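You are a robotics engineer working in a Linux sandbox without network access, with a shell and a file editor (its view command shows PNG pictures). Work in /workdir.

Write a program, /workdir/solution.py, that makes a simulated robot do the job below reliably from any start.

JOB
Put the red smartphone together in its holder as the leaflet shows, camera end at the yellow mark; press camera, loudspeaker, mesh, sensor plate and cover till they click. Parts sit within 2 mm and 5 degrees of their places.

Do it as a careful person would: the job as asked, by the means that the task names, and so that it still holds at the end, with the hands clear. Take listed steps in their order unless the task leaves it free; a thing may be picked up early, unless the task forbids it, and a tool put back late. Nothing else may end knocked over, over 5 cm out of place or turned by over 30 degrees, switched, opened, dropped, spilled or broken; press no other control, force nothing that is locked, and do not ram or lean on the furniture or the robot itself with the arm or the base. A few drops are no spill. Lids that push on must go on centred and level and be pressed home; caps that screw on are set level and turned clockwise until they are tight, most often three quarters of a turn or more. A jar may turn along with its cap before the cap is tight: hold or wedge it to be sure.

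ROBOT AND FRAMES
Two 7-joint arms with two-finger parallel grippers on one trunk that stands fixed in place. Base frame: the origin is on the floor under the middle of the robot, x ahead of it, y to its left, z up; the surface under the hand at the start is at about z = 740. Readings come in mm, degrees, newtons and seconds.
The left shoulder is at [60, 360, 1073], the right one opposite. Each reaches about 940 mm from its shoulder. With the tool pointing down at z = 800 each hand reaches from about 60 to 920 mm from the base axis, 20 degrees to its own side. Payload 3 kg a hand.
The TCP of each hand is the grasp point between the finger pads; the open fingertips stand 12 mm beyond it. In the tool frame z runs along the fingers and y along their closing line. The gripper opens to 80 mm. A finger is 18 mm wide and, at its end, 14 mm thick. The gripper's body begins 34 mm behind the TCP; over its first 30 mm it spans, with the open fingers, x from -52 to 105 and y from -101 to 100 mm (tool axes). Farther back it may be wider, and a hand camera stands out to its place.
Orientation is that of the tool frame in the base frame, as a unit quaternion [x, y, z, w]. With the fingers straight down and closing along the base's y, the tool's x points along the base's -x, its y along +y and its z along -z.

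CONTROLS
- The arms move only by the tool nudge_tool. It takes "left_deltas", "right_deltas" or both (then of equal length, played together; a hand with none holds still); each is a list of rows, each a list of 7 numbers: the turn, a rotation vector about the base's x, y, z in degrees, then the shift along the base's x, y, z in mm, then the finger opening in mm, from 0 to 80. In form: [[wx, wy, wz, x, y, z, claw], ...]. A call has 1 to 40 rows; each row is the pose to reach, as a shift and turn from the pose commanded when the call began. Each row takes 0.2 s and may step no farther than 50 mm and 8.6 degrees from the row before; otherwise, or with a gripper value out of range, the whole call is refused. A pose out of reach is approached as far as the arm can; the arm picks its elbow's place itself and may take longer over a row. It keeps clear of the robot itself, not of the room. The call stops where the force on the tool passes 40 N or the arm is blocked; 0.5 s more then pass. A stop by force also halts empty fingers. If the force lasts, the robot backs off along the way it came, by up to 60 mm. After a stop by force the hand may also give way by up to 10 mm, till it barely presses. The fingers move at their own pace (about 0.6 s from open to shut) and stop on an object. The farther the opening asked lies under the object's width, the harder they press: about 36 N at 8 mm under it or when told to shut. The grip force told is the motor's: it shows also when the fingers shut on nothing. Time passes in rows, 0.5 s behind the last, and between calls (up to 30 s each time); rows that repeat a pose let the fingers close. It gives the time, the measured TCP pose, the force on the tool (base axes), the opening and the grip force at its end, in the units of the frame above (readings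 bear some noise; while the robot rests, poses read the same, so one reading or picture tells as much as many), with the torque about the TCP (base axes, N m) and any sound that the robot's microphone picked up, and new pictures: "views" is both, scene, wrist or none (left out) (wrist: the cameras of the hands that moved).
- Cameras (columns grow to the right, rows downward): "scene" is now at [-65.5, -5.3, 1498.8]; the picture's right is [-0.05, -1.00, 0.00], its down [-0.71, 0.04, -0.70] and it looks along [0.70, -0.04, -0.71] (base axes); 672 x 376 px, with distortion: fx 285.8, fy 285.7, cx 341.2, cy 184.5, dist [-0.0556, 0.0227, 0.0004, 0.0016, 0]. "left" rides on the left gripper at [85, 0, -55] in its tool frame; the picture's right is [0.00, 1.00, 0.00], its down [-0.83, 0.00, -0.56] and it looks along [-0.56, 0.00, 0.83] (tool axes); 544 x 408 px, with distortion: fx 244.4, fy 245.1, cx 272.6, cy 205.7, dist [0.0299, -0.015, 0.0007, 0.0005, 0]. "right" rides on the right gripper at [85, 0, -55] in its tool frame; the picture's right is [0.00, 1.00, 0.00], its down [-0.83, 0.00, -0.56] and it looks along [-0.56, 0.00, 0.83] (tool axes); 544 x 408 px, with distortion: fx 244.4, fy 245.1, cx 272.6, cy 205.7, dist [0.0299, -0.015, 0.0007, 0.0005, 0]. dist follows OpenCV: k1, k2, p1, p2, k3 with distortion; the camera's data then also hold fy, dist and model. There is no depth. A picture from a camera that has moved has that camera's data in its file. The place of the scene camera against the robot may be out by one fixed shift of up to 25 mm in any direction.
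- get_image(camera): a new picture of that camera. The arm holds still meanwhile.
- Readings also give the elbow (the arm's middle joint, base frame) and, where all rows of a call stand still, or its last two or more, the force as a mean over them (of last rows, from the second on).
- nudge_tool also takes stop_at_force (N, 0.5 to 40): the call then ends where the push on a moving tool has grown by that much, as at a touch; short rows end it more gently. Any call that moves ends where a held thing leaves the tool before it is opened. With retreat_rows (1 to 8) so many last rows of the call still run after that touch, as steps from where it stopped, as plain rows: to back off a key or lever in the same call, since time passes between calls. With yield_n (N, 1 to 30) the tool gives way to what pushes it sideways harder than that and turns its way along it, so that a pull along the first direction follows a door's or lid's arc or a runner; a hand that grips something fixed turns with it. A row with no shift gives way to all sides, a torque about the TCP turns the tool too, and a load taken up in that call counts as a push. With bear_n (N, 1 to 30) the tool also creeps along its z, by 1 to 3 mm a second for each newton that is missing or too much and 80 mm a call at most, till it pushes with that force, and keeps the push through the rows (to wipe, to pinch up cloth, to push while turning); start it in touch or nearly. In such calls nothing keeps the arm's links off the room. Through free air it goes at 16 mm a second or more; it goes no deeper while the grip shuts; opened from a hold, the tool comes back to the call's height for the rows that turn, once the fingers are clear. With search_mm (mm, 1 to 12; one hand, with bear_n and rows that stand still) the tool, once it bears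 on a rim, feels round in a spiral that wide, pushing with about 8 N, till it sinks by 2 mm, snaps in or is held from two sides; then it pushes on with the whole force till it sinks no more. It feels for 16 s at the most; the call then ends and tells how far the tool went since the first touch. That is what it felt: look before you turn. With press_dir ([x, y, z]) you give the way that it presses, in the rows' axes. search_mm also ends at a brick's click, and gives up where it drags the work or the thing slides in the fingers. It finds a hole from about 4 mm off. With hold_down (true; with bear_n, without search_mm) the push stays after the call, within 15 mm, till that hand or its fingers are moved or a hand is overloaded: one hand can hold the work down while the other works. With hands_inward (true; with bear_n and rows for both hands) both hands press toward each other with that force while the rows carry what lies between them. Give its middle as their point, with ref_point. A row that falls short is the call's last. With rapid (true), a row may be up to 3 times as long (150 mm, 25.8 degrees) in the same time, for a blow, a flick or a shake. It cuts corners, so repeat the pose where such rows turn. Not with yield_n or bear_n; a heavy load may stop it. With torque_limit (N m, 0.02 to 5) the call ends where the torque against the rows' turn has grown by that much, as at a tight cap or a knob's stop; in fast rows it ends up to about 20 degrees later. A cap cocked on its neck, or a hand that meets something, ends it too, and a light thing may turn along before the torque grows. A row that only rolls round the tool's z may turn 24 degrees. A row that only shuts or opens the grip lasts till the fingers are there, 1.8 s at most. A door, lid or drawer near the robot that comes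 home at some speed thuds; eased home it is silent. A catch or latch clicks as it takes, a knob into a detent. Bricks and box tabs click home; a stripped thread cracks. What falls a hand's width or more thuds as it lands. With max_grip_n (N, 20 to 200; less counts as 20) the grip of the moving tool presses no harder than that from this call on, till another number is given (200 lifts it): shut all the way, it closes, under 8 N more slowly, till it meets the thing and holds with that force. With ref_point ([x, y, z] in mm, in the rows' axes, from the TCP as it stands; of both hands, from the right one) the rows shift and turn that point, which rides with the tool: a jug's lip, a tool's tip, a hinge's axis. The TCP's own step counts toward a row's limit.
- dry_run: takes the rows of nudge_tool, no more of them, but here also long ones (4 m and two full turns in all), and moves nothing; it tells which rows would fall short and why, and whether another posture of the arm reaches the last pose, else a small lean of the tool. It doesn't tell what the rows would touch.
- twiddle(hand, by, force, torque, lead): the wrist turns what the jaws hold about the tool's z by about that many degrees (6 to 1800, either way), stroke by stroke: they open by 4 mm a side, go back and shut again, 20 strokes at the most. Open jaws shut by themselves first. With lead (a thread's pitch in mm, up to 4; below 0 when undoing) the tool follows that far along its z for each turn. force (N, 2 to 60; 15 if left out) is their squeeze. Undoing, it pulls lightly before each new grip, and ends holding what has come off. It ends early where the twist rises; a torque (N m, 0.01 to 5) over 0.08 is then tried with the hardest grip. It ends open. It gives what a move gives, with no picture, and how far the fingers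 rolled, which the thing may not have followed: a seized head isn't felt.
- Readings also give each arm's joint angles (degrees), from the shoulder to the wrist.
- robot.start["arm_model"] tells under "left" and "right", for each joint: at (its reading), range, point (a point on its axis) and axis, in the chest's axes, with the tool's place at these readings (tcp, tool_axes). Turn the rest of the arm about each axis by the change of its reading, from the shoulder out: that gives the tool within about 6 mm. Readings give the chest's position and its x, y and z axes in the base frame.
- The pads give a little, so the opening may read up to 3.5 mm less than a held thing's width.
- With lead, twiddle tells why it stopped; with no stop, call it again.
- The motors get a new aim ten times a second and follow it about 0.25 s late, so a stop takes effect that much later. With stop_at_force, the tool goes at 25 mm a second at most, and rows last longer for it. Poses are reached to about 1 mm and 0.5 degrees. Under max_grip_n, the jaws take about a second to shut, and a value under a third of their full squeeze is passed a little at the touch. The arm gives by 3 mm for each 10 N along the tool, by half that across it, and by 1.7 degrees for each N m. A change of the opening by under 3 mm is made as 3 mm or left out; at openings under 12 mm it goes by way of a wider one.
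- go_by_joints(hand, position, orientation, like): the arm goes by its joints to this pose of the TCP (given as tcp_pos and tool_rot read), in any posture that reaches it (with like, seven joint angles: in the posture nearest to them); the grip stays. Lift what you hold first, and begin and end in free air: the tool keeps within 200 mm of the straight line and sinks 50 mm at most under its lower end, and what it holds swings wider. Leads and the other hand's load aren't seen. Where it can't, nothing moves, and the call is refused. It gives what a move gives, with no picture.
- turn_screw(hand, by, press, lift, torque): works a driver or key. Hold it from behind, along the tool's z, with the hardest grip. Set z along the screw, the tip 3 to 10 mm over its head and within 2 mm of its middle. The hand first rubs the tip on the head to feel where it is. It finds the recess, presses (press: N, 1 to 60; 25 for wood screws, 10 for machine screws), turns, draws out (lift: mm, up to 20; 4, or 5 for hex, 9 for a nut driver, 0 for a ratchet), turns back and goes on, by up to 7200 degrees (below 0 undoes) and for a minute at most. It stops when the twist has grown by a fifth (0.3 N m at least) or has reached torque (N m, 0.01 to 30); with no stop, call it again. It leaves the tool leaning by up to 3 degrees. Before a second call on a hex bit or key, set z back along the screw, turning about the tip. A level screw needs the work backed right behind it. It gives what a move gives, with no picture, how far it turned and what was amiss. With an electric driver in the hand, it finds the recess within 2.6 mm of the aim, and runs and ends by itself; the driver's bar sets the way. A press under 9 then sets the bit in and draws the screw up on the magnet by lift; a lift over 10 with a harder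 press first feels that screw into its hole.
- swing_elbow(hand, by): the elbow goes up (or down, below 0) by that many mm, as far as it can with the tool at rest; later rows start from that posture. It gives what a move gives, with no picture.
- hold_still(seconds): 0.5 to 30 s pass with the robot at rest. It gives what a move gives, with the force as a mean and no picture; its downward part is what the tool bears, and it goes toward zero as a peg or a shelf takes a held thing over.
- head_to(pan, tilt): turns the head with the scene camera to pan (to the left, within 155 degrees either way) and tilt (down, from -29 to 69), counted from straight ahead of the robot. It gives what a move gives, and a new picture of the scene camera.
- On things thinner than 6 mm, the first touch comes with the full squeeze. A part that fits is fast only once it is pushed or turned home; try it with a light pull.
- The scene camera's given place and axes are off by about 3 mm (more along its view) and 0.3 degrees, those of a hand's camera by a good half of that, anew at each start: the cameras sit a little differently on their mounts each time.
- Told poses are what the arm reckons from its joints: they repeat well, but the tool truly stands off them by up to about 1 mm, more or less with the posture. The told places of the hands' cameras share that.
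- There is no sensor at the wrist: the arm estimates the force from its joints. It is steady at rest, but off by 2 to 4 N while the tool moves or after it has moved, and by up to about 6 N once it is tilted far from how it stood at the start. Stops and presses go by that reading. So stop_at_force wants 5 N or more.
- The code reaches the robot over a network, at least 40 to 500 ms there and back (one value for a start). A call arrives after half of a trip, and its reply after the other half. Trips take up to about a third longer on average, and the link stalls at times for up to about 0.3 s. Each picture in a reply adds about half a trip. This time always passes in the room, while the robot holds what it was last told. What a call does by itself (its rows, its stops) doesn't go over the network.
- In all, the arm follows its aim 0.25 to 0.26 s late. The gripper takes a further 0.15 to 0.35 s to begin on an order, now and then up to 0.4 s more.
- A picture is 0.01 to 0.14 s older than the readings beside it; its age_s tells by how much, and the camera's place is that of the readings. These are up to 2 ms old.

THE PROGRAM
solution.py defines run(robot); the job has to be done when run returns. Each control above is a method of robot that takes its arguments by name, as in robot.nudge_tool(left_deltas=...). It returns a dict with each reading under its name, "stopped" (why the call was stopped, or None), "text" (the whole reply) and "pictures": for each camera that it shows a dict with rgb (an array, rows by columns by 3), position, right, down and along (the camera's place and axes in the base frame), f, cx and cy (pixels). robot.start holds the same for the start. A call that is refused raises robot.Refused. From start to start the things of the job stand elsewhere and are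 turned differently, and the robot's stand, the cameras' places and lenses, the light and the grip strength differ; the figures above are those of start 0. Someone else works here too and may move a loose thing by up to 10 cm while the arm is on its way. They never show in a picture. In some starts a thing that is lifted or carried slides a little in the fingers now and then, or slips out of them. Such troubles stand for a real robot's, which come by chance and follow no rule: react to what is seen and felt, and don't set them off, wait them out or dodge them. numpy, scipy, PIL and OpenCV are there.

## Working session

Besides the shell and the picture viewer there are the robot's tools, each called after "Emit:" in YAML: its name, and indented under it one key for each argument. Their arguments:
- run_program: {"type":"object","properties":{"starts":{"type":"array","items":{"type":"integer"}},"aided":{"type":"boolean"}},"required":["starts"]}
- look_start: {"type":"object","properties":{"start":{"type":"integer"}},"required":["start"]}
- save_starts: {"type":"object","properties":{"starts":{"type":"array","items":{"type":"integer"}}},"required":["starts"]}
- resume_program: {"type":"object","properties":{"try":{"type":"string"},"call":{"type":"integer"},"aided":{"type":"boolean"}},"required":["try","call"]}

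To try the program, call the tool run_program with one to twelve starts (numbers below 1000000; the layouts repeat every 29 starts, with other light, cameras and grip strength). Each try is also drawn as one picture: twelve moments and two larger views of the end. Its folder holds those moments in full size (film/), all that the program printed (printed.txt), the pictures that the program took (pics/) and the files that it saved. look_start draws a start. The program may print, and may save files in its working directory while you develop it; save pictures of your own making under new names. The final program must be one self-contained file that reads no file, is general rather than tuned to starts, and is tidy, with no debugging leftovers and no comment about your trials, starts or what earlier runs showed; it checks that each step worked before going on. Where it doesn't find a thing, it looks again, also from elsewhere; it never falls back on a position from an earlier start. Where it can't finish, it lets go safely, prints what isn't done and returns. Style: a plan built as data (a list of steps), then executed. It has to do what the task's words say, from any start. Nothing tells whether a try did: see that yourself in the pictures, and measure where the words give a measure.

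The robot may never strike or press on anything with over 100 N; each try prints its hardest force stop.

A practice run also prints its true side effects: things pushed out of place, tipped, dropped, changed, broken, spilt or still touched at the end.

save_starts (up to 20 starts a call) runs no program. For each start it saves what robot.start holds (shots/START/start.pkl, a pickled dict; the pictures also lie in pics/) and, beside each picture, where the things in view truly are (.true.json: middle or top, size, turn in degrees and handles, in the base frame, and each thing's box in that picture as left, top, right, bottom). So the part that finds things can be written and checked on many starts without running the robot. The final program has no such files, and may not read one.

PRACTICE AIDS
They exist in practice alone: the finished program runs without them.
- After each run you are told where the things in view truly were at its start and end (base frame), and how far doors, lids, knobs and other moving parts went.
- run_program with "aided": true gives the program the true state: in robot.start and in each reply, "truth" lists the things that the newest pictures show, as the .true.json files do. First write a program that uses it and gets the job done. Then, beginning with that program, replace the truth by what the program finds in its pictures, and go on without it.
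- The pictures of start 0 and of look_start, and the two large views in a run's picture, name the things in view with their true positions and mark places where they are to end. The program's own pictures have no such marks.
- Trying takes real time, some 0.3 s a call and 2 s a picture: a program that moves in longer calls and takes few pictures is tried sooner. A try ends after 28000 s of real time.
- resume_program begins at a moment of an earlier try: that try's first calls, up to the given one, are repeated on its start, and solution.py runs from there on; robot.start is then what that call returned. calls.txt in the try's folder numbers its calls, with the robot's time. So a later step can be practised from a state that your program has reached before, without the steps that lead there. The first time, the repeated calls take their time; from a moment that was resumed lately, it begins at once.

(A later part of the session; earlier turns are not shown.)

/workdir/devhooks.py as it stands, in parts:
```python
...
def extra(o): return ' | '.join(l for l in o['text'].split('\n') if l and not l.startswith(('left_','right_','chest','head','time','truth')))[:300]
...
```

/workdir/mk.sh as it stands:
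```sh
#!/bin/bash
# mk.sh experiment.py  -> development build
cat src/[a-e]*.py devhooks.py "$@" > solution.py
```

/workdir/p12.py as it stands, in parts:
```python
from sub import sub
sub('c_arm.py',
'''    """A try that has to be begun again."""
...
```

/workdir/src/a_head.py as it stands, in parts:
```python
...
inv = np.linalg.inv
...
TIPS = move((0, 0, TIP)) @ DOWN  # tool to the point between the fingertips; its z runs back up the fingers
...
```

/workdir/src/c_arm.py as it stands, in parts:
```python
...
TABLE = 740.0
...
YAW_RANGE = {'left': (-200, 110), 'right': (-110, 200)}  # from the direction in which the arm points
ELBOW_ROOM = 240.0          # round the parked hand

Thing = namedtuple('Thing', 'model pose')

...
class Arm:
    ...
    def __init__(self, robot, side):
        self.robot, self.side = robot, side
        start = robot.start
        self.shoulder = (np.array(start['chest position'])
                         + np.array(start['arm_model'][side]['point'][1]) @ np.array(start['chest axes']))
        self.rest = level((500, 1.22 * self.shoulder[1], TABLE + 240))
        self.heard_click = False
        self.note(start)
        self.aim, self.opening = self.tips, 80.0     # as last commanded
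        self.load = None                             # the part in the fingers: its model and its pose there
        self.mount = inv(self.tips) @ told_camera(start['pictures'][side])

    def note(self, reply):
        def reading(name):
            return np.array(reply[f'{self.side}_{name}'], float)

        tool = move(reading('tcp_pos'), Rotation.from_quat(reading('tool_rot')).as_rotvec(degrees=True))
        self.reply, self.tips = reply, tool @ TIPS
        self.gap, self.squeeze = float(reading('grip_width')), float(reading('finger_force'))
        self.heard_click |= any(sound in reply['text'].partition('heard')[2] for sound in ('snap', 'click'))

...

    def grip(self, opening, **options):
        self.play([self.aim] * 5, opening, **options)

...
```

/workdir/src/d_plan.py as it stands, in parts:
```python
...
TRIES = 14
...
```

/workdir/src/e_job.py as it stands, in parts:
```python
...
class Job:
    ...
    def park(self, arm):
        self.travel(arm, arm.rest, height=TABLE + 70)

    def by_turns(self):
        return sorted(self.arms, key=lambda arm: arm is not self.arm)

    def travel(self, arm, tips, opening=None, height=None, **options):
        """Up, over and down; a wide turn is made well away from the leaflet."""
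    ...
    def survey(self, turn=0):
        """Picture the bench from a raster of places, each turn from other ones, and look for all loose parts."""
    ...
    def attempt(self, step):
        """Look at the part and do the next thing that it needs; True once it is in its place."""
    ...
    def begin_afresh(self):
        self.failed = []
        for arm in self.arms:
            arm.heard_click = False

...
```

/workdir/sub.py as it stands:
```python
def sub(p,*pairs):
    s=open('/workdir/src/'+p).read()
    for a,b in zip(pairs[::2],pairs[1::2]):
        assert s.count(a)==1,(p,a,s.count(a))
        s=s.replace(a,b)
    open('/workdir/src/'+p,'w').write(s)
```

```bash
cd /workdir && sed -n 420,700p src/e_job.py
```

```text
            start = best_of([shot], model, lengthwise(shot.tips @ held), behind, held=True)
            slid = fit([shot], model, start, [0.2, 3, 1.5, 2, 0, 0], behind, held=True)
            found = slid if slid.score > found.score + 0.12 else found
        say('  held', gap_between(shot.tips @ held, found.pose), round(found.score, 2))
        arm.load = Thing(model, inv(shot.tips) @ found.pose)

    def pick(self, step, thing, grip):
        arm, tips, way = grip.arm, grip.tips, grip.way
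        self.failed.append(tips)
        self.travel(arm, arm.clear(tips, grip.opening, HOVER), opening=grip.opening, rest=2)
        if not arm.settle(tips, (0.7, 0.7, 0.3)):
            say('  held up', gap_between(arm.tips, tips), bite(thing.model, thing.pose @ swung(way), arm.tips, way.across))
            if bite(thing.model, thing.pose @ swung(way), arm.tips, way.across) < 1.2:
                raise Trouble('the fingers did not get down beside it')
            arm.go(raised(arm.tips, 0.3))
        miss = gap_between(arm.tips, tips)
        say('  at grip', arm.side, desc(way.hold), way.swing, round(grip.opening), grip.hinge, miss)
        arm.grip(0, max_grip_n=20, views='wrist')
        say('  gap', arm.gap)
        if not 0.8 * way.width - 2 < arm.gap < way.width + 2:
            raise Trouble(f'the fingers closed to {arm.gap:.1f} mm on it')
        arm.load = Thing(thing.model, move((miss[0], 0, miss[2]), (0, miss[4], 0)) @ inv(way.hold))
        if grip.hinge is not None and not thing.model.roll:
            self.in_hand(step, arm, arm.shot(), self.phone() if self.over_holder(thing.pose) else [])
        arm.go(raised(arm.aim, 6), step=3)
        self.begin_afresh()

    def let_go(self, step, arm, room=5):
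        """Open, wider if the fingers still press on something, and rise."""
        if arm.load:
            place = arm.tips @ arm.load.pose
            self.last_seen[step] = Thing(arm.load.model, flattened(place, min(place[2, 3], TABLE + 15) - 1))
        for _ in range(3):
            arm.grip(arm.gap + room)
            if arm.squeeze < 4:
                break
        arm.load = None
        arm.go(arm.clear(raised(arm.aim, 6), arm.gap, HOVER), step=10)

    def set_down(self, step, arm):
        """Lower whatever the fingers hold till it is borne, and let go."""
        if arm.load:
            with suppress(Trouble):
                if tilt_of(arm.aim) > 45:
                    arm.go(flattened(arm.aim))
                if arm.gap > 2 and arm.squeeze > 4:
                    arm.play(arm.line(arm.aim, raised(arm.aim, TABLE - arm.aim[2, 3]), 2.0), stop_at_force=6)
        self.let_go(step, arm, 10)

    def place(self, step, grip):
        arm, model = grip.arm, MODELS[step.part]

        def goal():
            """Fingers that reach deeper than planned let the part go from higher up."""
            lowest = carry(inv(arm.load.pose), [(a * LOWEST_EDGE, 0, 0) for a in SIDES])[:, 2].min()
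            tips = self.seat(step) @ hinged(model, grip.hinge) @ inv(arm.load.pose)
            return raised(tips, max(0, step.height - lowest))

        gap = arm.gap
        shot = self.look(arm, raised(goal(), 11 if model.size[1] > 100 else 7))
        if abs(arm.gap - gap) > 2:
            raise Trouble('it slipped in the fingers')
        self.see_phone([shot], [(model, shot.tips @ arm.load.pose)])
        self.in_hand(step, arm, shot, self.phone())
        self.see_phone([shot], [(model, shot.tips @ arm.load.pose)])
        if arm.settle(raised(goal(), 3.5), (0.3, 0.3, 0.6)):
            arm.settle(raised(goal(), 0.5), (0.3, 0.3, 0.6))
        say('  placed', arm.reply['stopped'], gap_between(self.seat(step) @ hinged(model, grip.hinge), arm.tips @ arm.load.pose))
        self.let_go(step, arm, 14 if step.across else 5)
        self.last_seen[step] = Thing(model, self.seat(step))

    def lay_aside(self, step, arm, lean=0):
        """Lay a part on an empty stand or on a free spot of the bench, where it can be taken with a better grip."""
        model, held = arm.load
        empty = [self.stands[other] for other in PLAN
                 if other in self.firm_stands and (other is step or other in self.seated) and step not in self.upset]
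        places = [stand.pose for stand in empty if (stand.size > np.minimum(model.size[:2] + 8, (40, 90))).all()]
        places += [self.holder @ move((x, y, -HOLDER_TOP)) for x, y in SPARE_PLACES]
        for place, turn in product(places, (0, 180, 90, -90)):
            place = place @ level((0, 0, -model.foot), turn)
            goal = arm.clear(place @ inv(held) @ move(turn=(0, lean, 0)), arm.gap, place[2, 3] + model.foot)
            hand, part = carry(goal, hand_points(round(arm.gap) + 14)), carry(raised(place, 3), underside(model))
            if self.overhang(model, place) or not arm.reaches(goal) or self.awkwardness(arm, goal) > 20:
                continue
            if self.obstacles(step, place).clearance(np.vstack([hand, part])) > 5:
                if lean or self.pinch(step, self.facing(model, place), 0.7 * DETOUR):
                    break
        else:
            raise Trouble('there is no place to lay it down')
        say('  aside', desc(place))
        self.travel(arm, raised(goal, 8))
        self.set_down(step, arm)

    def hand_over(self, step, giver):
        """Right an overturned part: the other hand takes it from the opposite side."""
        taker = next(arm for arm in self.arms if arm is not giver)
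        model, held = giver.load
        middle, side = carry(held, (0, 0, model.size[2] / 2)), np.sign(giver.shoulder[1])
        offer = move(MEETING, (-90 * side, 0, 0))
        accept = offer @ move((2 * middle[0], 0, middle[2] + 4), (180, 0, 0))
        giver.go(giver.clear(giver.aim, giver.gap, TRAVEL), move(MEETING + (0, 60 * side, 0)), offer)
        approach = [move(MEETING - (0, 150 * side, 0)), accept @ move((0, 0, 40))]
        taker.go(*approach, opening=giver.gap + 20)
        taker.go(accept, step=5, stop_at_force=12)
        taker.grip(0, max_grip_n=20)
        say('  handed', giver.gap, taker.gap)
        if abs(taker.gap - giver.gap) > 3:
            taker.grip(giver.gap + 20)
            taker.go(*reversed(approach), taker.rest)
            raise Trouble('the other hand did not get hold of it')
        giver.grip(giver.gap + 20)
        giver.load, taker.load = None, Thing(MODELS[step.part], inv(accept) @ offer @ held @ model.upright)
        giver.go(offer @ move((0, 0, 60)))
        self.travel(taker, move(MEETING))

    def touch_down(self, grip):
        self.travel(grip.arm, raised(grip.tips, 10), opening=0, rest=3)
        grip.arm.go(raised(grip.tips, 3))

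    def stroke(self, step, thing, shift, turn=0):
        """Draw a part along under a fingertip; False if higher things leave the fingers no way for that."""
        obstacles = self.obstacles(step, thing.pose)
        for grip in self.pokes(thing):
            points = carry(grip.tips, hand_points(0))
            if all(obstacles.lift(points + share * shift, TABLE) < 0.5 for share in np.linspace(0, 1, 5)):
                break
        else:
            return False
        say('  stroke', grip.arm.side, shift, desc(inv(thing.pose) @ grip.tips))
        arm = grip.arm
        self.failed.append(move(shift))
        self.touch_down(grip)
        goal = level(arm.aim[:3, 3] + shift, turn) @ move(turn=turn_of(arm.aim))
        arm.play([arm.aim] * 4 + arm.line(arm.aim, goal, 4), bear_n=6, press_dir=[0, 0, -1])
        arm.go(raised(arm.tips, 15), step=8)
        return True

    def coax(self, step, thing):
        """Stroke a part that rides on the rim of its pocket to the pocket's middle and a little beyond."""
        seat = self.seat(step)
        self.last_seen[step] = Thing(thing.model, seat)
        shift, turn = (seat - thing.pose)[:3, 3] * (1.5, 1.5, 0), wrap(yaw_of(seat) - yaw_of(thing.pose))
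        return self.stroke(step, Thing(thing.model, raised(thing.pose, max(0, (seat - thing.pose)[2, 3]))), shift, turn)

    def drag(self, step, thing):
        """Stroke a part toward a place where it can be gripped."""
        model, pose = thing
        obstacles, points = self.obstacles(step, pose), carry(pose, underside(model)) + (0, 0, 1)
        flat, room = flattened(pose, points[:, 2].min() - 1 - model.foot), min(0.5, obstacles.clearance(points))
        for length, turn in product((10, 25, 45, 80), (0, -30, 30, -60, 60, -90, 90, -135, 135, 180)):
            shift = carry(level((0, 0, 0), heading(-pose[:3, 3]) + turn), (length, 0, 0))
            swept = np.vstack([points + share * shift for share in (0.25, 0.5, 0.75, 1)])
            goal = Thing(model, move(shift) @ flat)
            tried = any(np.linalg.norm(1.3 * shift - other[:3, 3]) < 1 for other in self.failed)
            astray = self.overhang(model, move(1.3 * shift) @ flat) > self.overhang(model, flat)
            if not tried and not astray and obstacles.clearance(swept) >= room and self.pinch(step, goal):
                if self.stroke(step, thing, 1.3 * shift):
                    self.last_seen[step] = goal
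                    return
        del self.last_seen[step]
        raise Trouble('the fingers cannot get at it')

    def press(self, step):
        """Press on the part with shut fingers till it clicks."""
        if not (grip := next(self.pokes(Thing(MODELS[step.part], self.seat(step))), None)):
            raise Impasse(f'the {step.part} is too far away to be pressed')
        self.touch_down(grip)
        for force in (22, 30):
            grip.arm.play([grip.arm.aim] * 10, bear_n=force, press_dir=[0, 0, -1])
            say('  pressed', force, grip.arm.reply['text'].partition('heard')[2][:10], gap_between(grip.tips, grip.arm.tips))
            if grip.arm.heard_click:
                break
        grip.arm.go(raised(grip.tips, 12), step=8)

    # ------------------------------------------------------------ the steps

    def look_over(self):
        """See that the parts which merely lie in the frame are still in their places."""
        for step in PLAN:
            if step.part in LOOSE_UNDER_COVER:
                self.seated.remove(step)
                self.last_seen[step] = Thing(MODELS[step.part], self.seat(step))
                self.do(step)

    def attempt(self, step):
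        """Look at the part and do the next thing that it needs; True once it is in its place."""
        thing = self.find(step)
        if self.sits(step, thing) or (step.clicks and self.clicked() and self.at_seat(step, thing)):
            if step.clicks:
                self.press(step)
            if not step.clicks or self.clicked():
                return True
        if self.at_seat(step, thing) and step not in (FRAME, COVER):    # stroking and a new grip take turns
            hemmed_in = self.seated.intersection(PLAN[PLAN.index(step):])
            if (hemmed_in or len(self.failed) % 2 == step.clicks) and self.coax(step, thing):
                return False
        if not (grip := self.pinch(step, Thing(thing.model, steadied(*thing)))):
            self.drag(step, thing)
            return False
        self.pick(step, thing, grip)
        if grip.hinge is None or (step is COVER and self.over_holder(thing.pose)):
            self.lay_aside(step, grip.arm)
        elif thing.model.roll == 90:
            self.lay_aside(step, grip.arm, TOPPLE - lean_and_yaw(grip.way.hold)[0][1])
        elif thing.model.roll == 180:
            self.hand_over(step, grip.arm)
            self.lay_aside(step, self.arm)
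        else:
            self.place(step, grip)
        return False

    def clicked(self):
        return any(arm.heard_click for arm in self.arms)

    def begin_afresh(self):
        self.failed = []
        for arm in self.arms:
            arm.heard_click = False

    def do(self, step):
        self.begin_afresh()
        for _ in range(TRIES):
            try:
                if self.attempt(step):
                    self.seated.add(step)
                    return
            except Trouble as trouble:
                print(f'{step.part}: {trouble}; trying again')
                self.upset.add(step)
                for arm in self.arms:
                    if arm.load or arm is self.arm:
                        with suppress(Trouble):
                            self.set_down(step, arm)
        raise Impasse(f'the {step.part} could not be seated')


def run(robot):
    job = Job(robot)
    try:
        for arm in job.arms:
            arm.go(arm.rest)
        job.find_holder()
        for arm in job.arms:
            job.calibrate(arm)
        job.get_to_know_bench()
        for step in PLAN:
            if step is COVER:
                job.look_over()
            job.do(step)
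            print(f'{step.part}: in its place')
    except (Trouble, Impasse) as reason:
        print(f"Stopped: {reason}. Not done: {', '.join(step.part for step in PLAN if step not in job.seated)}.")
    with suppress(Trouble):
        job.park(job.arm)
```

```bash
cd /workdir && cat src/b1_vision.py src/b2_spot.py; cat devhooks.py xd.py xf.py; cat k.sh
```

```text
# ---------------------------------------------------------------- pictures

def told_camera(picture):
    axes = np.stack([picture['right'], picture['down'], picture['along']], axis=1)
    return move(picture['position'], Rotation.from_matrix(axes).as_rotvec(degrees=True))


class Shot:
    """A picture without distortion and its camera's pose; for a hand's camera also the fingers' pose and gap."""

    def __init__(self, picture, camera, tips=None, gap=80.0):
        self.lens = np.array([[picture['f'], 0, picture['cx']],
                              [0, picture.get('fy', picture['f']), picture['cy']], [0, 0, 1]])
        height, width = picture['rgb'].shape[:2]
        maps = cv2.initUndistortRectifyMap(self.lens, np.array(picture.get('dist', np.zeros(5)), float),
                                           None, self.lens, (width, height), cv2.CV_32FC1)
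        self.rgb = cv2.remap(picture['rgb'].astype(np.float32), *maps, cv2.INTER_CUBIC,
                             borderMode=cv2.BORDER_REPLICATE)
        self.picture, self.camera, self.tips, self.gap = picture, camera, tips, gap
        inside = (maps[0] > 2) & (maps[0] < width - 3) & (maps[1] > 2) & (maps[1] < height - 3)
        self.open_view = self.clear = inside    # all but the hand, with and without the fingertips
        if tips is None:
            return
        hand = np.zeros(inside.shape, np.uint8)
        hand[int(self.pixels(carry(tips, [40, 0, 45]))[1]) - 3:] = 1
        for a in SIDES:
            link = [[x, a * (gap / 2 + y), z] for x in (-11, 11) for y, z in ((9, 19), (16, 15), (16, 46), (45, 40))]
            fill_hull(hand, self.pixels(carry(tips, link)))
        self.open_view = inside & (hand == 0)
        for _, points in faces(self, finger_model(gap), tips):
            fill_hull(hand, points)
        self.clear = inside & (grown(hand, 2) == 0)

    @cached_property
    def mats(self):
        """Each pixel's share of the teal mats, also where something lies on them."""
        red, green, blue = np.moveaxis(blurred(self.rgb, 0.7), 2, 0)
        teal = np.uint8(np.minimum(green, blue) > 2 * red + 5)
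        mask = np.zeros_like(teal)
        for contour in cv2.findContours(teal, cv2.RETR_EXTERNAL, cv2.CHAIN_APPROX_SIMPLE)[0]:
            if cv2.contourArea(contour) > 1500:
                fill_hull(mask, contour)
        return blurred(np.float32(mask), 0.8)

    def moved(self, by):
        return Shot(self.picture, by @ self.camera, by @ self.tips, self.gap)

    def matrix(self, pose):
        return self.lens @ (inv(self.camera) @ pose)[:3]

    def pixels(self, points):
        image = carry(inv(self.camera), points) @ self.lens.T
        return image[..., :2] / np.maximum(image[..., 2:], 1e-3)

    def from_above(self, centre, size, scale):
        """The level plane through centre, seen from above: picture, what of it is seen, pixel to base xy."""
        half = size / 2 / scale
        to_base = np.array([[1 / scale, 0, centre[0] - half], [0, -1 / scale, centre[1] + half], [0, 0, 1]])
        plane = self.matrix(move((0, 0, centre[2])))[:, [0, 1, 3]] @ to_base
        flags = cv2.INTER_LINEAR | cv2.WARP_INVERSE_MAP
        seen = cv2.warpPerspective(self.clear.astype(np.float32), plane, (size, size), flags=flags) > 0.99
        columns, rows = np.meshgrid(np.arange(size), np.arange(size))
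        seen &= plane[2, 0] * columns + plane[2, 1] * rows + plane[2, 2] > 0
        image = cv2.warpPerspective(self.rgb, plane, (size, size), flags=flags)
        return blurred(image, 0.7), seen, to_base


def fill_hull(mask, points):
    hull = cv2.convexHull(np.clip(points, -3000, 3000).astype(np.float32))
    cv2.fillConvexPoly(mask, np.round(hull).astype(np.int32), 1)


def grown(mask, by):
    return cv2.dilate(mask, cv2.getStructuringElement(cv2.MORPH_ELLIPSE, (2 * by + 1, 2 * by + 1)))


def blurred(image, sigma):
    return cv2.GaussianBlur(image, (0, 0), sigma).reshape(image.shape) if sigma else image


def project_faces(matrix, model):
    """The model's patches in pixels, in drawing order; a marking that faces away shrinks to a point."""
    def project(patches):
        images = [(colour, corners @ matrix[:, :3].T + matrix[:, 3]) for colour, corners in patches]
        return [(colour, np.float32(image[:, :2] / np.maximum(image[:, 2:], 1e-3))) for colour, image in images]

    return project(model.patches) + [(colour, points if cv2.contourArea(points, oriented=True) < 0 else points[:1])
                                     for colour, points in project(model.markings)]


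def faces(shot, model, pose):
    return project_faces(shot.matrix(pose), model)


def draw(patches, box, sharpness=1.25):
    """Each colour's share of each pixel in the box, and the share that no patch covers."""
    left, top, width, height = box
    shares, rest = {}, np.ones((height, width), np.float32)
    for colour, points in reversed(patches):
        share = shares.setdefault(colour, np.zeros_like(rest))
        x0, y0 = np.maximum(np.floor(points.min(axis=0)) - 3, (left, top)).astype(int)
        x1, y1 = np.minimum(np.ceil(points.max(axis=0)) + 4, (left + width, top + height)).astype(int)
        if x0 >= x1 or y0 >= y1:
            continue
        hull = cv2.convexHull(points)[:, 0]
        edges = np.roll(hull, -1, axis=0) - hull
        lengths = np.hypot(*edges.T)
        real = lengths > 0.01
        if real.sum() < 3:
            continue
        normals = np.stack([-edges[real, 1], edges[real, 0]], axis=1) / lengths[real, None]
        by_row = normals[:, 1:] * np.arange(y0, y1, dtype=np.float32) - (normals * hull[real]).sum(1, keepdims=True)
        by_column = normals[:, :1] * np.arange(x0, x1, dtype=np.float32)
        depth = (by_row[:, :, None] + by_column[:, None, :]).min(axis=0)
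        window = np.s_[y0 - top:y1 - top, x0 - left:x1 - left]
        cover = (0.5 + 0.5 * np.tanh(depth * np.float32(sharpness))) * rest[window]
        share[window] += cover
        rest[window] -= cover
    return shares, rest


class Comparison:
    """One picture against the drawing of a thing in front of its scenery."""

    def __init__(self, shot, model, pose, behind, before, held, blur):
        self.shot, self.model, self.blur = shot, model, blur
        region = np.zeros(shot.clear.shape, np.uint8)
        for _, points in faces(shot, model, pose):
            fill_hull(region, points)
        hidden = np.zeros_like(region)
        for other, its_pose in before:
            for _, points in faces(shot, other, its_pose):
                fill_hull(hidden, points)
        region = grown(region, int(4 + 2 * blur)) & (shot.open_view if held else shot.clear) & (1 - grown(hidden, 2))
        self.pixels = int(region.sum())
        if self.pixels < 80:
            return
        self.box = left, top, width, height = cv2.boundingRect(region)
        self.mask = region[top:top + height, left:left + width].astype(np.float32)
        self.used = self.mask > 0
        self.norms = [blurred(self.mask, s) + 1e-6 for s in (blur, 3 + 2 * blur)]
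        self.seen = self.edges(shot.rgb[top:top + height, left:left + width] @ model.tint)
        backdrop, bare = draw([], self.box)
        layers = []
        for other, its_pose in reversed(behind):
            backdrop, rest = draw(faces(shot, other, its_pose), self.box)
            layers += [share * bare for share in backdrop.values() if (share * bare).sum() > 2]
            bare = bare * rest
        mat = bare * shot.mats[top:top + height, left:left + width] * model.small
        grounds = [mat, bare - mat] if 2 < mat.sum() < bare.sum() - 2 else [bare]
        self.backdrop = np.stack(layers + grounds, axis=2)

    def edges(self, image):
        """Band-pass within the mask, so that soft shadows count for little."""
        image = image * self.mask[..., None]
        fine = blurred(image, self.blur) / self.norms[0][..., None]
        return (fine - 0.9 * blurred(image, 3 + 2 * self.blur) / self.norms[1][..., None])[self.used].astype(float)

    def layers(self, pose):
        shares, rest = draw(faces(self.shot, self.model, pose), self.box)
        return list(shares), np.concatenate([np.stack(list(shares.values()), axis=2),
                                             self.backdrop * rest[..., None]], axis=2)

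    def linearise(self, pose, axes):
        """Normal equations for a small move along the axes, and how much of the picture the thing explains."""
        names, layers = self.layers(pose)
        basis, own = self.edges(layers), len(names)
        usual = np.array([COLOURS[name] for name in names], float) @ self.model.tint
        rest = np.linalg.pinv(basis[:, own:], 1e-4)
        drawn = basis[:, :own] @ usual
        drawn -= basis[:, own:] @ (rest @ drawn)
        gain = np.clip((drawn * self.seen).sum() / ((drawn ** 2).sum() + 1e-6), 0.4, 3.0)
        misfit = ((self.seen - basis[:, own:] @ (rest @ self.seen) - gain * drawn) ** 2).sum()
        scenery = self.edges(self.backdrop)
        without = ((self.seen - scenery @ (np.linalg.pinv(scenery, 1e-4) @ self.seen)) ** 2).sum()
        pull = np.r_[np.full(own, 0.3 + self.blur), np.full(basis.shape[1] - own, 0.01)]
        wanted = np.vstack([gain * usual, np.full((basis.shape[1] - own, 3), 60.0)])
        weight = np.ones(len(basis))
        for _ in range(3):
            solve = inv(basis.T @ (basis * weight[:, None]) + np.diag(pull))
            colours = solve @ (basis.T @ (self.seen * weight[:, None]) + pull[:, None] * wanted)
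            error = self.seen - basis @ colours
            squares = (error ** 2).mean(axis=1)
            weight = 1 / (1 + squares / ((9 * gain) ** 2 + 4 * self.blur * squares.mean()))
        slopes = []
        for axis in axes:
            step = np.eye(6)[axis] * 0.05
            change = (self.layers(pose @ move(step[:3], step[3:]))[1] - layers) @ colours.astype(np.float32)
            slope = self.edges(change) / 0.05
            slopes.append((slope - basis @ (solve @ (basis.T @ (slope * weight[:, None])))).ravel())
        slopes = np.array(slopes).reshape(len(axes), error.size)
        weighted = slopes * np.repeat(weight, 3) / (20 * gain) ** 2
        return weighted @ slopes.T, weighted @ error.ravel(), misfit, without


Fit = namedtuple('Fit', 'pose score')
ROUGH = (5.0, 4.0, 3.0, 2.0, 1.4, 0.8, 0, 0)
FINE = (2.0, 1.4, 0.8, 0.4, 0, 0)
QUICK = (2.0, 1.0, 0.5, 0)
GRAIN = 60.0                # the contrast of a bare surface, per pixel


def fit(shots, model, guess, spread, behind=(), before=(), held=False, blurs=FINE):
    """The pose near the guess at which the model looks most like the pictures.

    spread tells how far the guess may be off along and about the thing's own axes (0 holds an axis).
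    The score is the part of the contrast in the thing's region that the thing explains.
    """
    spread = np.array(spread, float)
    axes = np.flatnonzero(spread)
    pose, score = guess, 0.0
    for blur in blurs:
        views = [Comparison(shot, model, pose, behind, before, held, blur) for shot in shots]
        terms = [view.linearise(pose, axes) for view in views if view.pixels >= 80]
        if not terms:
            return Fit(guess, 0.0)
        stiffness, force, misfit, without = (sum(term) for term in zip(*terms))
        step = np.zeros(6)
        step[axes] = np.linalg.solve(stiffness + np.diag(spread[axes] ** -2),
                                     force - gap_between(guess, pose)[axes] / spread[axes] ** 2)
        step /= max(1.0, np.abs(step[:3]).max() / (1 + blur), np.abs(step[3:]).max() / 5)
        pose, score = pose @ move(step[:3], step[3:]), 1 - misfit / without
    return Fit(pose, score)


def best_of(shots, model, poses, behind, held=False):
    """The one of these poses that suits the pictures best."""
    return max(poses, key=lambda pose: fit(shots, model, pose, [0] * 6, behind, held=held, blurs=[1.5]).score)


def lengthwise(pose):
    return [pose @ move((0, along, 0)) for along in range(-15, 16, 3)]


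Lead = namedtuple('Lead', 'pose score shot')


def spot(views, model, height, span, detail=1, count=3):
    """The level poses at which the model, seen from above, best matches the pictures; the best first.

    Each view is a shot and the place round which to search it, as far as span.
    """
    scale = detail * min(1.0, 15 / np.sqrt(model.size[0] * model.size[1]) + 0.1)
    margin = max(4.0, 3 / scale)
    half = int((np.hypot(*model.size[:2]) / 2 + margin) * scale) + 2
    size = fft.next_fast_len(2 * int(span * scale + half), real=True)
    images, seen, to_base = map(np.array, zip(*(
        shot.from_above((*centre[:2], height + model.size[2]), size, scale) for shot, centre in views)))
    images = np.moveaxis(images, 3, 0) * seen
    colours, power, seen = (fft.rfft2(field.astype(np.float32)) for field in (images, (images ** 2).sum(axis=0), seen))

    def mask(kernel):
        return fft.rfft2(kernel.astype(np.float32), (size, size)).conj()[..., None, :, :]

    def sums(spectrum):
        return fft.irfft2(spectrum, (size, size))[..., :size - 2 * half, :size - 2 * half]

    best, best_yaw = np.zeros((2, len(views), size - 2 * half, size - 2 * half), np.float32)
    for yaw in range(0, 180 if model.symmetric else 360, 10 // detail):
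        view = np.array([[scale, 0, 0, half], [0, -scale, 0, half], [0, 0, 0, 1]]) @ level((0, 0, 0), yaw)
        shares, rest = draw(project_faces(view, model), (0, 0, 2 * half + 1, 2 * half + 1), 0.8)
        window = grown((rest < 0.5).astype(np.uint8), int(margin * scale))
        drawn = sum(np.multiply.outer(COLOURS[name], share) for name, share in shares.items())
        # Within the window the picture is taken as gain * drawn + rest * ground, with any colour for the ground.
        whole = mask(window)
        area, total = np.maximum(sums(seen * whole), 1), sums(power * whole)
        ground, ground_area = sums(colours * mask(window * rest)), np.maximum(sums(seen * mask(window * rest ** 2)), 1)
        shared = sums(seen * mask(window * rest * drawn))
        match = sums((colours * mask(window * drawn)).sum(axis=0)) - (shared * ground).sum(axis=0) / ground_area
        strength = sums(seen * mask(window * (drawn ** 2).sum(axis=0))) - (shared ** 2).sum(axis=0) / ground_area
        gain = np.clip(match / np.maximum(strength, 1), 0.7, 2.2)
        misfit = total - (ground ** 2).sum(axis=0) / ground_area - 2 * gain * match + gain ** 2 * strength
        contrast = total - (sums(colours * whole) ** 2).sum(axis=0) / area
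        in_view = np.clip(2.5 * area / int(window.sum()) - 1.5, 0, 1)
        score = in_view * (contrast - misfit) / (np.abs(contrast) + GRAIN * area)
        best_yaw[score > best] = yaw
        best = np.maximum(best, score)
    found = []
    for ((shot, _), scores, yaws, plane), _ in product(zip(views, best, best_yaw, to_base), range(count)):
        row, column = map(int, np.unravel_index(scores.argmax(), scores.shape))
        place = (plane @ (column + half, row + half, 1))[:2]
        found.append(Lead(level((*place, height), yaws[row, column]), float(scores[row, column]), shot))
        cv2.circle(scores, (column, row), half, 0, -1)
    return sorted(found, key=lambda lead: -lead.score)


def difference(one, other):
    """A change of colour counts fully; one of brightness, which may be a shadow's, counts little."""
    lights = [rgb.mean(axis=2) + 20 for rgb in (one, other)]
    hue = np.linalg.norm(one / lights[0][..., None] - other / lights[1][..., None], axis=2)
    return np.minimum(hue + 0.3 * np.abs(np.log(lights[0] / lights[1])), 0.5)


def surprises(shot, earlier, things, height, count=3):
    """Places in a level plane that look neither as in an earlier picture, nor like bare ground or a known thing."""
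    image = blurred(shot.rgb, 0.8)
    size = image.shape[1::-1]
    now, then = (one.matrix(move((0, 0, height)))[:, [0, 1, 3]] for one in (shot, earlier))
    as_before = cv2.warpPerspective(blurred(earlier.rgb, 0.8), now @ inv(then), size)
    seen = shot.clear * (cv2.warpPerspective(earlier.clear.astype(np.float32), now @ inv(then), size) > 0.99)
    as_drawn = cv2.medianBlur(np.clip(image, 0, 255).astype(np.uint8), 41).astype(np.float32)
    for model, pose in things:
        shares, rest = draw(faces(shot, model, pose), (0, 0, *size))
        as_drawn = as_drawn * rest[..., None] + sum(
            share[..., None] * np.median(image[share >= 0.8 * share.max()], axis=0) for share in shares.values())
    odd = cv2.erode(np.minimum(difference(image, as_before), difference(image, as_drawn)) * seen, None)
    clutter = difference(as_before, blurred(as_before, 4))
    odd = blurred(odd, 3) / (0.03 + blurred(clutter, 6))
    found = []
    for _ in range(count):
        row, column = map(int, np.unravel_index(odd.argmax(), odd.shape))
        place = inv(now) @ (column, row, 1)
        found.append(Fit(move((*place[:2] / place[2], height)), float(odd[row, column])))
        cv2.circle(odd, (column, row), 25, 0, -1)
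    return found


# ---- development helpers
import pickle, time
np.set_printoptions(precision=2, suppress=True, linewidth=200)
def desc(T): return np.r_[T[:3,3],Rotation.from_matrix(T[:3,:3]).as_euler('xyz',degrees=True)].round(2)
def extra(o): return ' | '.join(l for l in o['text'].split('\n') if l and not l.startswith(('left_','right_','chest','head','time','truth')))[:300]
class Logged:
    def __init__(s, robot):
        s.r=robot; s.start=robot.start; s.Refused=robot.Refused; s.n=0; s.log=open('log.txt','w'); s.t0=time.time(); s.truth={}; s.see(robot.start)
    def see(s,o):
        for t in o.get('truth',[]) or []: s.truth[t['name']]=t
    def __getattr__(s,name):
        def call(**kw):
            t=time.time(); o=getattr(s.r,name)(**kw); s.n+=1; s.see(o)
            side='left' if 'left_deltas' in kw or kw.get('hand')=='left' else 'right'
            rows=kw.get(side+'_deltas')
            k={a:b for a,b in kw.items() if not a.endswith('deltas')}
            print(f"#{s.n} {name} {side} t={o.get('time_s')} real={time.time()-s.t0:.0f}/{time.time()-t:.1f}", (len(rows),np.array(rows[-1])) if rows else '', k, 'at',o.get(side+'_tcp_pos'),'F',o.get(side+'_ft_force'),'w',o.get(side+'_grip_width'),o.get(side+'_finger_force'),extra(o) if name!='get_image' else '',file=s.log,flush=True)
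            return o
        return call
SHOTS=[0]
def keep(shot,name):
    SHOTS[0]+=1
    d=dict(shot.__dict__);d.pop('picture',0);d['rgb']=np.clip(shot.rgb,0,255).round().astype(np.uint8);d['clear']=np.packbits(shot.clear);d['open_view']=np.packbits(shot.open_view)
    pickle.dump(d,open(f's{SHOTS[0]:03d}_{name.replace(" ","_")}.pkl','wb'));return shot

# ---- development wrapper
TN={'frame':'compact phone frame','camera':'twin camera','earpiece':'earpiece','motor':'vibration motor','loudspeaker':'loudspeaker','mesh':'slotted speaker mesh','port board':'charging port board','main board':'small main board','sensor plate':'fingerprint sensor plate','battery':'compact battery','cover':'compact back cover'}
DEV={'part':'start','trace':None,'robot':None}
def say(*w):
    r=DEV['robot'];print(f'#{r.n}',*w,file=DEV['trace'],flush=True)
_shot=Arm.shot
def shot(self):
    s=keep(_shot(self),DEV['part']);t=DEV['robot'].truth.get(TN.get(DEV['part']))
    say(f'   [s{SHOTS[0]:03d}]',(t['centre'],t['yaw'],t['tilt'],t['foot_top_z']) if t else '');return s
Arm.shot=shot
_do=Job.do
def do(self,step):
    DEV['part']=step.part;say('=====',step.part,f'real {time.time()-DEV["robot"].t0:.0f}');return _do(self,step)
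Job.do=do
_print=print
def print(*a,**k):
    if 'file' not in k and DEV['trace']:
        _print('!!',*a,file=DEV['trace'],flush=True)
        if 'in its place' in str(a[0]): return
    _print(*a,**k)
_run=run
def run(robot):
    DEV['robot']=Logged(robot);DEV['trace']=open('trace.txt','w');_run(DEV['robot']);print('calls',DEV['robot'].n,'real',int(time.time()-DEV['robot'].t0))
_ih=Job.in_hand
def in_hand(self,step,arm,shot,behind):
    t=DEV['robot'].truth.get(TN[step.part]);m,held=arm.load
    if t: say('   true-held',(np.array(t['centre'])-carry(shot.tips@held,(0,0,(m.top+m.foot)/2)))@shot.tips[:3,:3],'tilt',t['tilt'],'exp',round(tilt_of(shot.tips@held),1))
    return _ih(self,step,arm,shot,behind)
Job.in_hand=in_hand

# ---- fault injection: every part is dropped once on its way
FAULT={'rows':None,'done':set(),'rng':None}
_pick=Job.pick
def pick(self,step,pose,grip):
    _pick(self,step,pose,grip)
    if FAULT['rng'] is None: FAULT['rng']=np.random.default_rng(int(abs(self.robot.start['left_tcp_pos'][0]*1000+self.robot.start['right_tcp_pos'][1]*10))+SEED)
    if step.part not in FAULT['done']: FAULT['done'].add(step.part);FAULT['rows']=int(FAULT['rng'].integers(1,19))
Job.pick=pick
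SEED=5
def nudge_tool(s,**kw):
    call=Logged.__getattr__(s,'nudge_tool');side='left' if 'left_deltas' in kw else 'right';rows=kw[side+'_deltas']
    if rows[-1][6]>0: FAULT['rows']=None
    if FAULT['rows'] is None: return call(**kw)
    k=FAULT['rows']
    if k>=len(rows): FAULT['rows']-=len(rows);return call(**kw)
    FAULT['rows']=None
    rows=[list(r) for r in (rows+[rows[-1]]*4)[:k+4]]
    for r in rows[k:]: r[6]=min(80,max(DEV['gap']+8,14))
    kw[side+'_deltas']=rows;kw.pop('views',None)
    o=call(**kw);o['stopped']='stopped in row 0: the held thing left the tool'
    say('DROP at',o[side+'_tcp_pos']);return o
Logged.nudge_tool=nudge_tool
_note=Arm.note
def note(self,reply):
    _note(self,reply)
    if getattr(self,'load',None): DEV['gap']=self.gap
Arm.note=note
_do2=Job.do
def do(self,step):
    try: _do2(self,step)
    except Impasse as e:
        t=DEV['robot'].truth.get(TN[step.part]);print('FAILED',e,t['centre'],t['yaw'],t['tilt'])
        if step is PLAN[0]: raise
Job.do=do
Job.look_over=lambda self: None
#!/bin/bash
# k.sh run part lines : compact story of one part
F='s/  */ /g; s/\.0\([],]\)/\1/g; s/\. / /g; s/\.\]/]/g'
sed -n "/===== $2/,/!! $2: in its/p" runs/$1/trace.txt | grep -v "spot\|phone\|sighted\|turned\|change\|true-held" | sed "$F" | cut -c1-150 | awk -v A="$4" '/\[s[0-9]+\]/{t=$0;sub(/^[^ ]* /,"",t);next} /both/{print $0, t; next} /above/{if(A)print $0,t;next} /lead/{next} {print}' | head -$3
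```

```bash
cd /workdir && ls -t *.py | head -5; ls runs | tail -20; for r in runs/038* runs/039*; do echo $r; cat $r/printed.txt | cut -c1-220 | head -40; done
```

```text
solution.py
t10.py
t9.py
t8.py
t7.py
035_start112
035_start115
036_start116
036_start117
036_start118
036_start119
036_start120
036_start121
036_start122
036_start123
036_start124
036_start125
036_start126
036_start127
037_start135
037_start143
037_start148
037_start152
038_start143
039_start143
runs/038_start143
start [745.3, -56.8, 783.2] [163.5, -98.2, -90.8, 66.8, -97.2, 85.7, 51.5] [382.9, -370.1, 1027.2] None | right hand out of reach, approached as far as the arm can: row 1 (row 1: joint 1, 2 at its end (1 is at the should
[-51.9, -14.5, 41.5, 143.3, 13.1, 48.4, -20.0] [91.0, 311.1, 1394.1]
right hand would fall short: row 1, 2 (row 1: joint 1, 2 at its end (1 is at the shoulder); short by 28.0 mm and 0.0 degrees; another posture of the arm reaches the last pose)
up [745.3, -56.9, 783.1] [163.5, -98.2, -90.8, 66.8, -97.2, 85.7, 51.5] [382.9, -370.1, 1027.2] None | right hand out of reach, approached as far as the arm can: row 1
right hand would fall short: row 1, 2 (row 1: joint 1, 2 at its end (1 is at the shoulder); short by 28.0 mm and 0.0 degrees; another posture of the arm reaches the last pose)
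moved [746.0, -56.7, 783.0] [163.7, -98.2, -90.8, 66.4, -97.2, 85.7, 51.3] [383.1, -367.9, 1027.0] None | right hand out of reach, approached as far as the arm can: row 1 (row 1: joint 1, 2 at its end (1 is at the should
up [746.1, -56.8, 783.0] [163.7, -98.2, -90.8, 66.5, -97.2, 85.7, 51.3] [383.1, -367.9, 1027.0] None | right hand out of reach, approached as far as the arm can: row 1
runs/039_start143
start 2231.0 [745.3, -56.8, 783.2] [0.007, 1.0, 0.002, 0.002] [163.5, -98.2, -90.8, 66.8, -97.2, 85.7, 51.5] [382.9, -370.1, 1027.2] None | right hand out of reach, approached as far as the arm can: row 1 (row 1: joint 1
[[-164.0, 164.0], [-99.0, 99.0], [-164.0, 164.0], [6.0, 174.0], [-164.0, 164.0], [-33.0, 179.0], [-209.0, 119.0]]
moved 2234.9 [500.1, -439.0, 992.1] [0.006, 1.0, 0.002, 0.003] [79.4, -77.8, -74.3, 137.3, -70.3, 91.0, 39.4] [82.0, -673.9, 1162.0] None | right joints allow a turn about the tool's z of: [110.0, -250.0]
joints 2238.7 [499.9, -439.0, 992.0] [0.0, 1.0, -0.001, 0.001] [-13.9, -11.0, 3.7, 143.7, 0.9, 47.2, -10.9] [81.1, -360.0, 1399.0] None | 
still 2240.6 [499.9, -439.0, 991.8] [0.0, 1.0, -0.001, 0.001] [-13.8, -11.0, 3.7, 143.8, 0.8, 47.1, -10.8] [81.1, -360.0, 1399.0] None | 
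```

```bash
cd /workdir && python - <<'E'
from sub import sub
sub('c_arm.py',
"""        self.aim, self.opening = self.tips, 80.0     # as last commanded
""","""        self.posture = self.joints
        self.aim, self.opening = self.tips, 80.0     # as last commanded
""",
"""        self.reply, self.tips = reply, tool @ TIPS
""","""        self.reply, self.tips, self.joints = reply, tool @ TIPS, reading('joint angles')
""",
"""    def grip(self, opening, **options):
""","""    def wound_up(self):
        \"\"\"Wide turns of the hand roll the upper arm round bit by bit, till the shoulder's joints are at their ends.\"\"\"
        return abs(self.joints[2] - self.posture[2]) > WIND_UP

    def unwind(self):
        \"\"\"Take up the first posture again, with the hand at rest.\"\"\"
        tool = self.rest @ inv(TIPS)
        with suppress(self.robot.Refused):
            self.note(self.robot.go_by_joints(hand=self.side, position=tool[:3, 3].tolist(), like=self.posture.tolist(),
                                              orientation=Rotation.from_matrix(tool[:3, :3]).as_quat().tolist()))
            self.aim = self.tips

    def grip(self, opening, **options):
""",
"""ELBOW_ROOM = 240.0          # round the parked hand
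""","""ELBOW_ROOM = 240.0          # round the parked hand
WIND_UP = 45.0              # the upper arm's greatest roll
""")
sub('e_job.py',
"""        self.travel(arm, arm.rest, height=TABLE + 70)
""","""        self.travel(arm, arm.rest, height=TABLE + 70)
        if arm.wound_up():
            arm.unwind()
""",
"""        self.begin_afresh()
        for _ in range(TRIES):
            try:
                if self.attempt(step):
""","""        self.begin_afresh()
        mishaps = 0
        for _ in range(TRIES):
            try:
                if self.arm.wound_up():
                    self.park(self.arm)
                if mishaps > 1:     # something may have been moved
                    self.survey()
                    mishaps = 0
                if self.attempt(step):
""",
"""                self.upset.add(step)
                for arm in self.arms:
""","""                self.upset.add(step)
                mishaps += 1
                for arm in self.arms:
""")
s=open('devhooks.py').read()
s=s.replace("o.get(side+'_finger_force'),extra(o)","o.get(side+'_finger_force'),'J',np.round(o.get(side+'_joint angles',[0])).astype(int).tolist(),extra(o)")
open('devhooks.py','w').write(s)
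E
grep -n "J'" devhooks.py | cut -c1-80; cat t7.py | head -40; cat aside.py | head -30
```

```text
19:            print(f"#{s.n} {name} {side} t={o.get('time_s')} real={time.time(
from cases import *
C=pickle.load(open('side.pkl','rb'));C=[c for c in C if c[1]!='camera']+[('037_start152','camera',n,([751,-105,746],0,90,[740,753]),0,0) for n in(42,72,87)]+[('037_start143','mesh',n,([694,-44,762],-90,90,[759,765]),0,0) for n in (104,111)]
V=[]
for run,part,n,t,_,_ in C:
    s=load(f'runs/{run}/s{n:03d}_*');m=MODELS[part].rolled(90)
    J,step=job(dict(holder=level((748,-30,752),-90),part=part));J.upset={step};J.see_phone([s],[]) if part=='mesh' else 0
    B=J.scenery(step,s,level(t[0]))
    r=max((fit([s],m,level((*t[0][:2],t[3][0]),y),[3,3,1,4,4,8],B,blurs=ROUGH) for y in range(0,360,30)),key=lambda r:r.score)
    sc,f=J.recognise(step,s,Thing(MODELS[part],level((*t[0][:2],745 if t[3][0]<750 else 757),-90)))
    print(run,part,n,t[0],'near truth',desc(r.pose).round(),round(r.score,2),'| recognise',f and (f.model.roll,desc(f.pose).round()),round(sc,2));V.append(overlay(s,[(m,r.pose)],sc=4))
sheet(V,W=1500)
from chk import *
import time
TN={'frame':'compact phone frame','camera':'twin camera','earpiece':'earpiece','motor':'vibration motor','loudspeaker':'loudspeaker','mesh':'slotted speaker mesh','port board':'charging port board','main board':'small main board','sensor plate':'fingerprint sensor plate','battery':'compact battery','cover':'compact back cover'}
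def truth(n):
    T={}
    for f in glob.glob(f'shots/{n}/pics/*.true.json'):
        d=json.load(open(f));d=d if isinstance(d,list) else d.get('things',d)
        for t in d: T[t['name']]=t
    return T
if __name__=='__main__':
    rng=np.random.default_rng(1);bad=0;tot=0;tmax=0;P={}
    for n in [int(a) for a in sys.argv[1:]] or range(29):
        T=truth(n);R.start=pickle.load(open(f'shots/{n}/start.pkl','rb'));line=[]
        for k,step in enumerate(PLAN):
            J=Job(R);J.holder=nominal(f'start{n}');J.seated=set(PLAN[:k]);J.upset={step}
            J.sightings={s:[level((*T[TN[s.part]]['centre'][:2],T[TN[s.part]]['foot_top_z'][0]-MODELS[s.part].foot),T[TN[s.part]]['yaw'])] if TN[s.part] in T else [] for s in PLAN}
            J.stands={s:Box(p[0],0.8*MODELS[s.part].size[:2]+4) for s,p in J.sightings.items() if p and s is not COVER}
            got=[];J.travel=lambda arm,tips:got.append(tips);J.set_down=lambda *a:None
            for _ in range(2):
                m=MODELS[step.part];W=[w for w in ways_to_hold(step,m) if not w.direct and not w.swing];w=W[rng.integers(len(W))]
                arm=J.arms[rng.integers(2)];arm.load=Thing(m,inv(w.hold));arm.gap=w.width;J.arm=arm;t=time.process_time();tot+=1
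                try:
                    J.lay_aside(step,arm);p=inv(J.holder)@got[-1]@arm.load.pose;P.setdefault(step.part,[]).append(p[:2,3].round())
                except Trouble: bad+=1;line.append((step.part,arm.side,desc(w.hold).round().tolist()))
                t=time.process_time()-t;tmax=max(t,tmax)
                if t>3: line.append((step.part,'slow',round(t)))
        print(n,line,flush=True)
    print(bad,tot,tmax)
    for k,v in P.items():
        u,c=np.unique(np.array(v),axis=0,return_counts=True);print(k,[(tuple(a.astype(int).tolist()),int(b)) for a,b in zip(u,c)])
```

```bash
cd /workdir && ./mk.sh && python t7.py 2>&1 | tail -20; cat dev.py | head -30
```

```text
023_start30 port board 110 [650.0, -75.0, 749.0] near truth [650. -75. 740.  -0.   9.  -7.] 0.18 | recognise (90, array([665., -44., 766.,   2., -20.,   0.])) 0.28
028_start71 earpiece 139 [816.0, 0.0, 746.0] near truth [816.  -2. 739.   4.  11. 109.] 0.68 | recognise (90, array([817.,  -2., 736.,   3.,  13., 109.])) 0.67
030_start67 earpiece 33 [770.0, -90.0, 746.0] near truth [770. -90. 740.  -1.   2.  90.] 0.76 | recognise (90, array([770., -91., 740.,  -1.,   4.,  90.])) 0.73
030_start67 earpiece 40 [626.0, -29.0, 746.0] near truth [626. -32. 744.   1.   8.  89.] 0.42 | recognise (90, array([628., -33., 747.,  -8.,   9.,  86.])) 0.38
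037_start135 earpiece 61 [778.0, -103.0, 746.0] near truth [ 778. -103.  740.   -1.    2. -165.] 0.54 | recognise (180, array([801., -51., 749.,  -4.,   4.,  86.])) 0.57
037_start135 earpiece 64 [572.0, -60.0, 746.0] near truth [572. -62. 741.   1.  -6. -90.] 0.63 | recognise (90, array([573., -58., 741.,   9.,  13., -87.])) 0.57
037_start135 earpiece 90 [573.0, -61.0, 746.0] near truth [577. -58. 742.   9.  12. -88.] 0.57 | recognise (90, array([578., -57., 745.,  14.,  16., -86.])) 0.5
037_start143 mesh 94 [694.0, -44.0, 762.0] near truth [694. -42. 759.   0.   2.   0.] 0.52 | recognise (90, array([745., -57., 758., -10.,  12., -90.])) 0.16
037_start152 camera 42 [751, -105, 746] near truth [ 749. -107.  743.   -5.  -10.  -89.] 0.19 | recognise (180, array([811., -53., 742.,  11.,  20., 103.])) 0.11
037_start152 camera 72 [751, -105, 746] near truth [ 750. -107.  741.   -3.  -10.  -89.] 0.26 | recognise None 0
037_start152 camera 87 [751, -105, 746] near truth [ 750. -107.  741.    1.  -11.  -90.] 0.31 | recognise (180, array([ 750., -104.,  744.,    3.,   -5.,   95.])) 0.1
037_start143 mesh 104 [694, -44, 762] near truth [694. -43. 759.   1.   1.   0.] 0.34 | recognise (90, array([701., -47., 745.,   0.,   5.,   0.])) 0.29
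037_start143 mesh 111 [694, -44, 762] near truth [697. -42. 758.  -2.   3.  -1.] 0.22 | recognise (180, array([721., -22., 758.,  -4.,  -4.,  -1.])) 0.14
import pickle,sys,os
os.environ.setdefault('OMP_NUM_THREADS','1');os.environ.setdefault('OPENBLAS_NUM_THREADS','1')
import glob
for f in sorted(glob.glob('/workdir/src/[a-e]*.py')): exec(compile(open(f).read(),f,'exec'))
np.set_printoptions(precision=2,suppress=True,linewidth=200)
def load(f):
    d=pickle.load(open(glob.glob(f)[0],'rb'));s=Shot.__new__(Shot);s.__dict__.update(d);s.rgb=s.rgb.astype(np.float32)
    for k in('clear','open_view'): setattr(s,k,np.unpackbits(d[k])[:s.rgb[...,0].size].reshape(s.rgb.shape[:2])>0)
    return s
def desc(T): return np.r_[T[:3,3],Rotation.from_matrix(T[:3,:3]).as_euler('xyz',degrees=True)].round(2)
def overlay(shot,items,sc=3,box=None,g=1.0,pad=14,mask=None,text=None):
    P=[p for m,T in items for p in faces(shot,m,T)]
    if box is None:
        A=np.vstack([p for _,p in faces(shot,*items[-1])]);lo=np.maximum(A.min(0)-pad,0).astype(int);hi=np.minimum(A.max(0)+pad,shot.rgb.shape[1::-1]).astype(int);box=(*lo,*hi)
    x0,y0,x1,y1=box
    src=shot.rgb*g
    if mask is not None: src=src*(0.5+0.5*mask[...,None])
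    im=cv2.resize((255*np.clip(src[y0:y1,x0:x1]/255,0,1)**.7).astype(np.uint8),None,fx=sc,fy=sc,interpolation=cv2.INTER_CUBIC)
    for _,p in P:
        h=cv2.convexHull(p)[:,0];cv2.polylines(im,[np.clip(((h-[x0,y0]+.5)*sc-.5)*16,-1e6,1e6).astype(np.int32)],True,(0,255,0),1,cv2.LINE_AA,4)
    if shot.tips is not None: im=im[::-1,::-1].copy()
    if text: cv2.putText(im,text,(3,14),0,.5,(255,255,0),1,cv2.LINE_AA)
    return im
def sheet(vis,f='m.png',W=1800):
    rows=[];cur=[]
    for v in vis:
        v=v[:,:W]
        if sum(c.shape[1]+2 for c in cur)+v.shape[1]>W: rows.append(cur);cur=[]
        cur.append(v)
    rows.append(cur);out=[]
```

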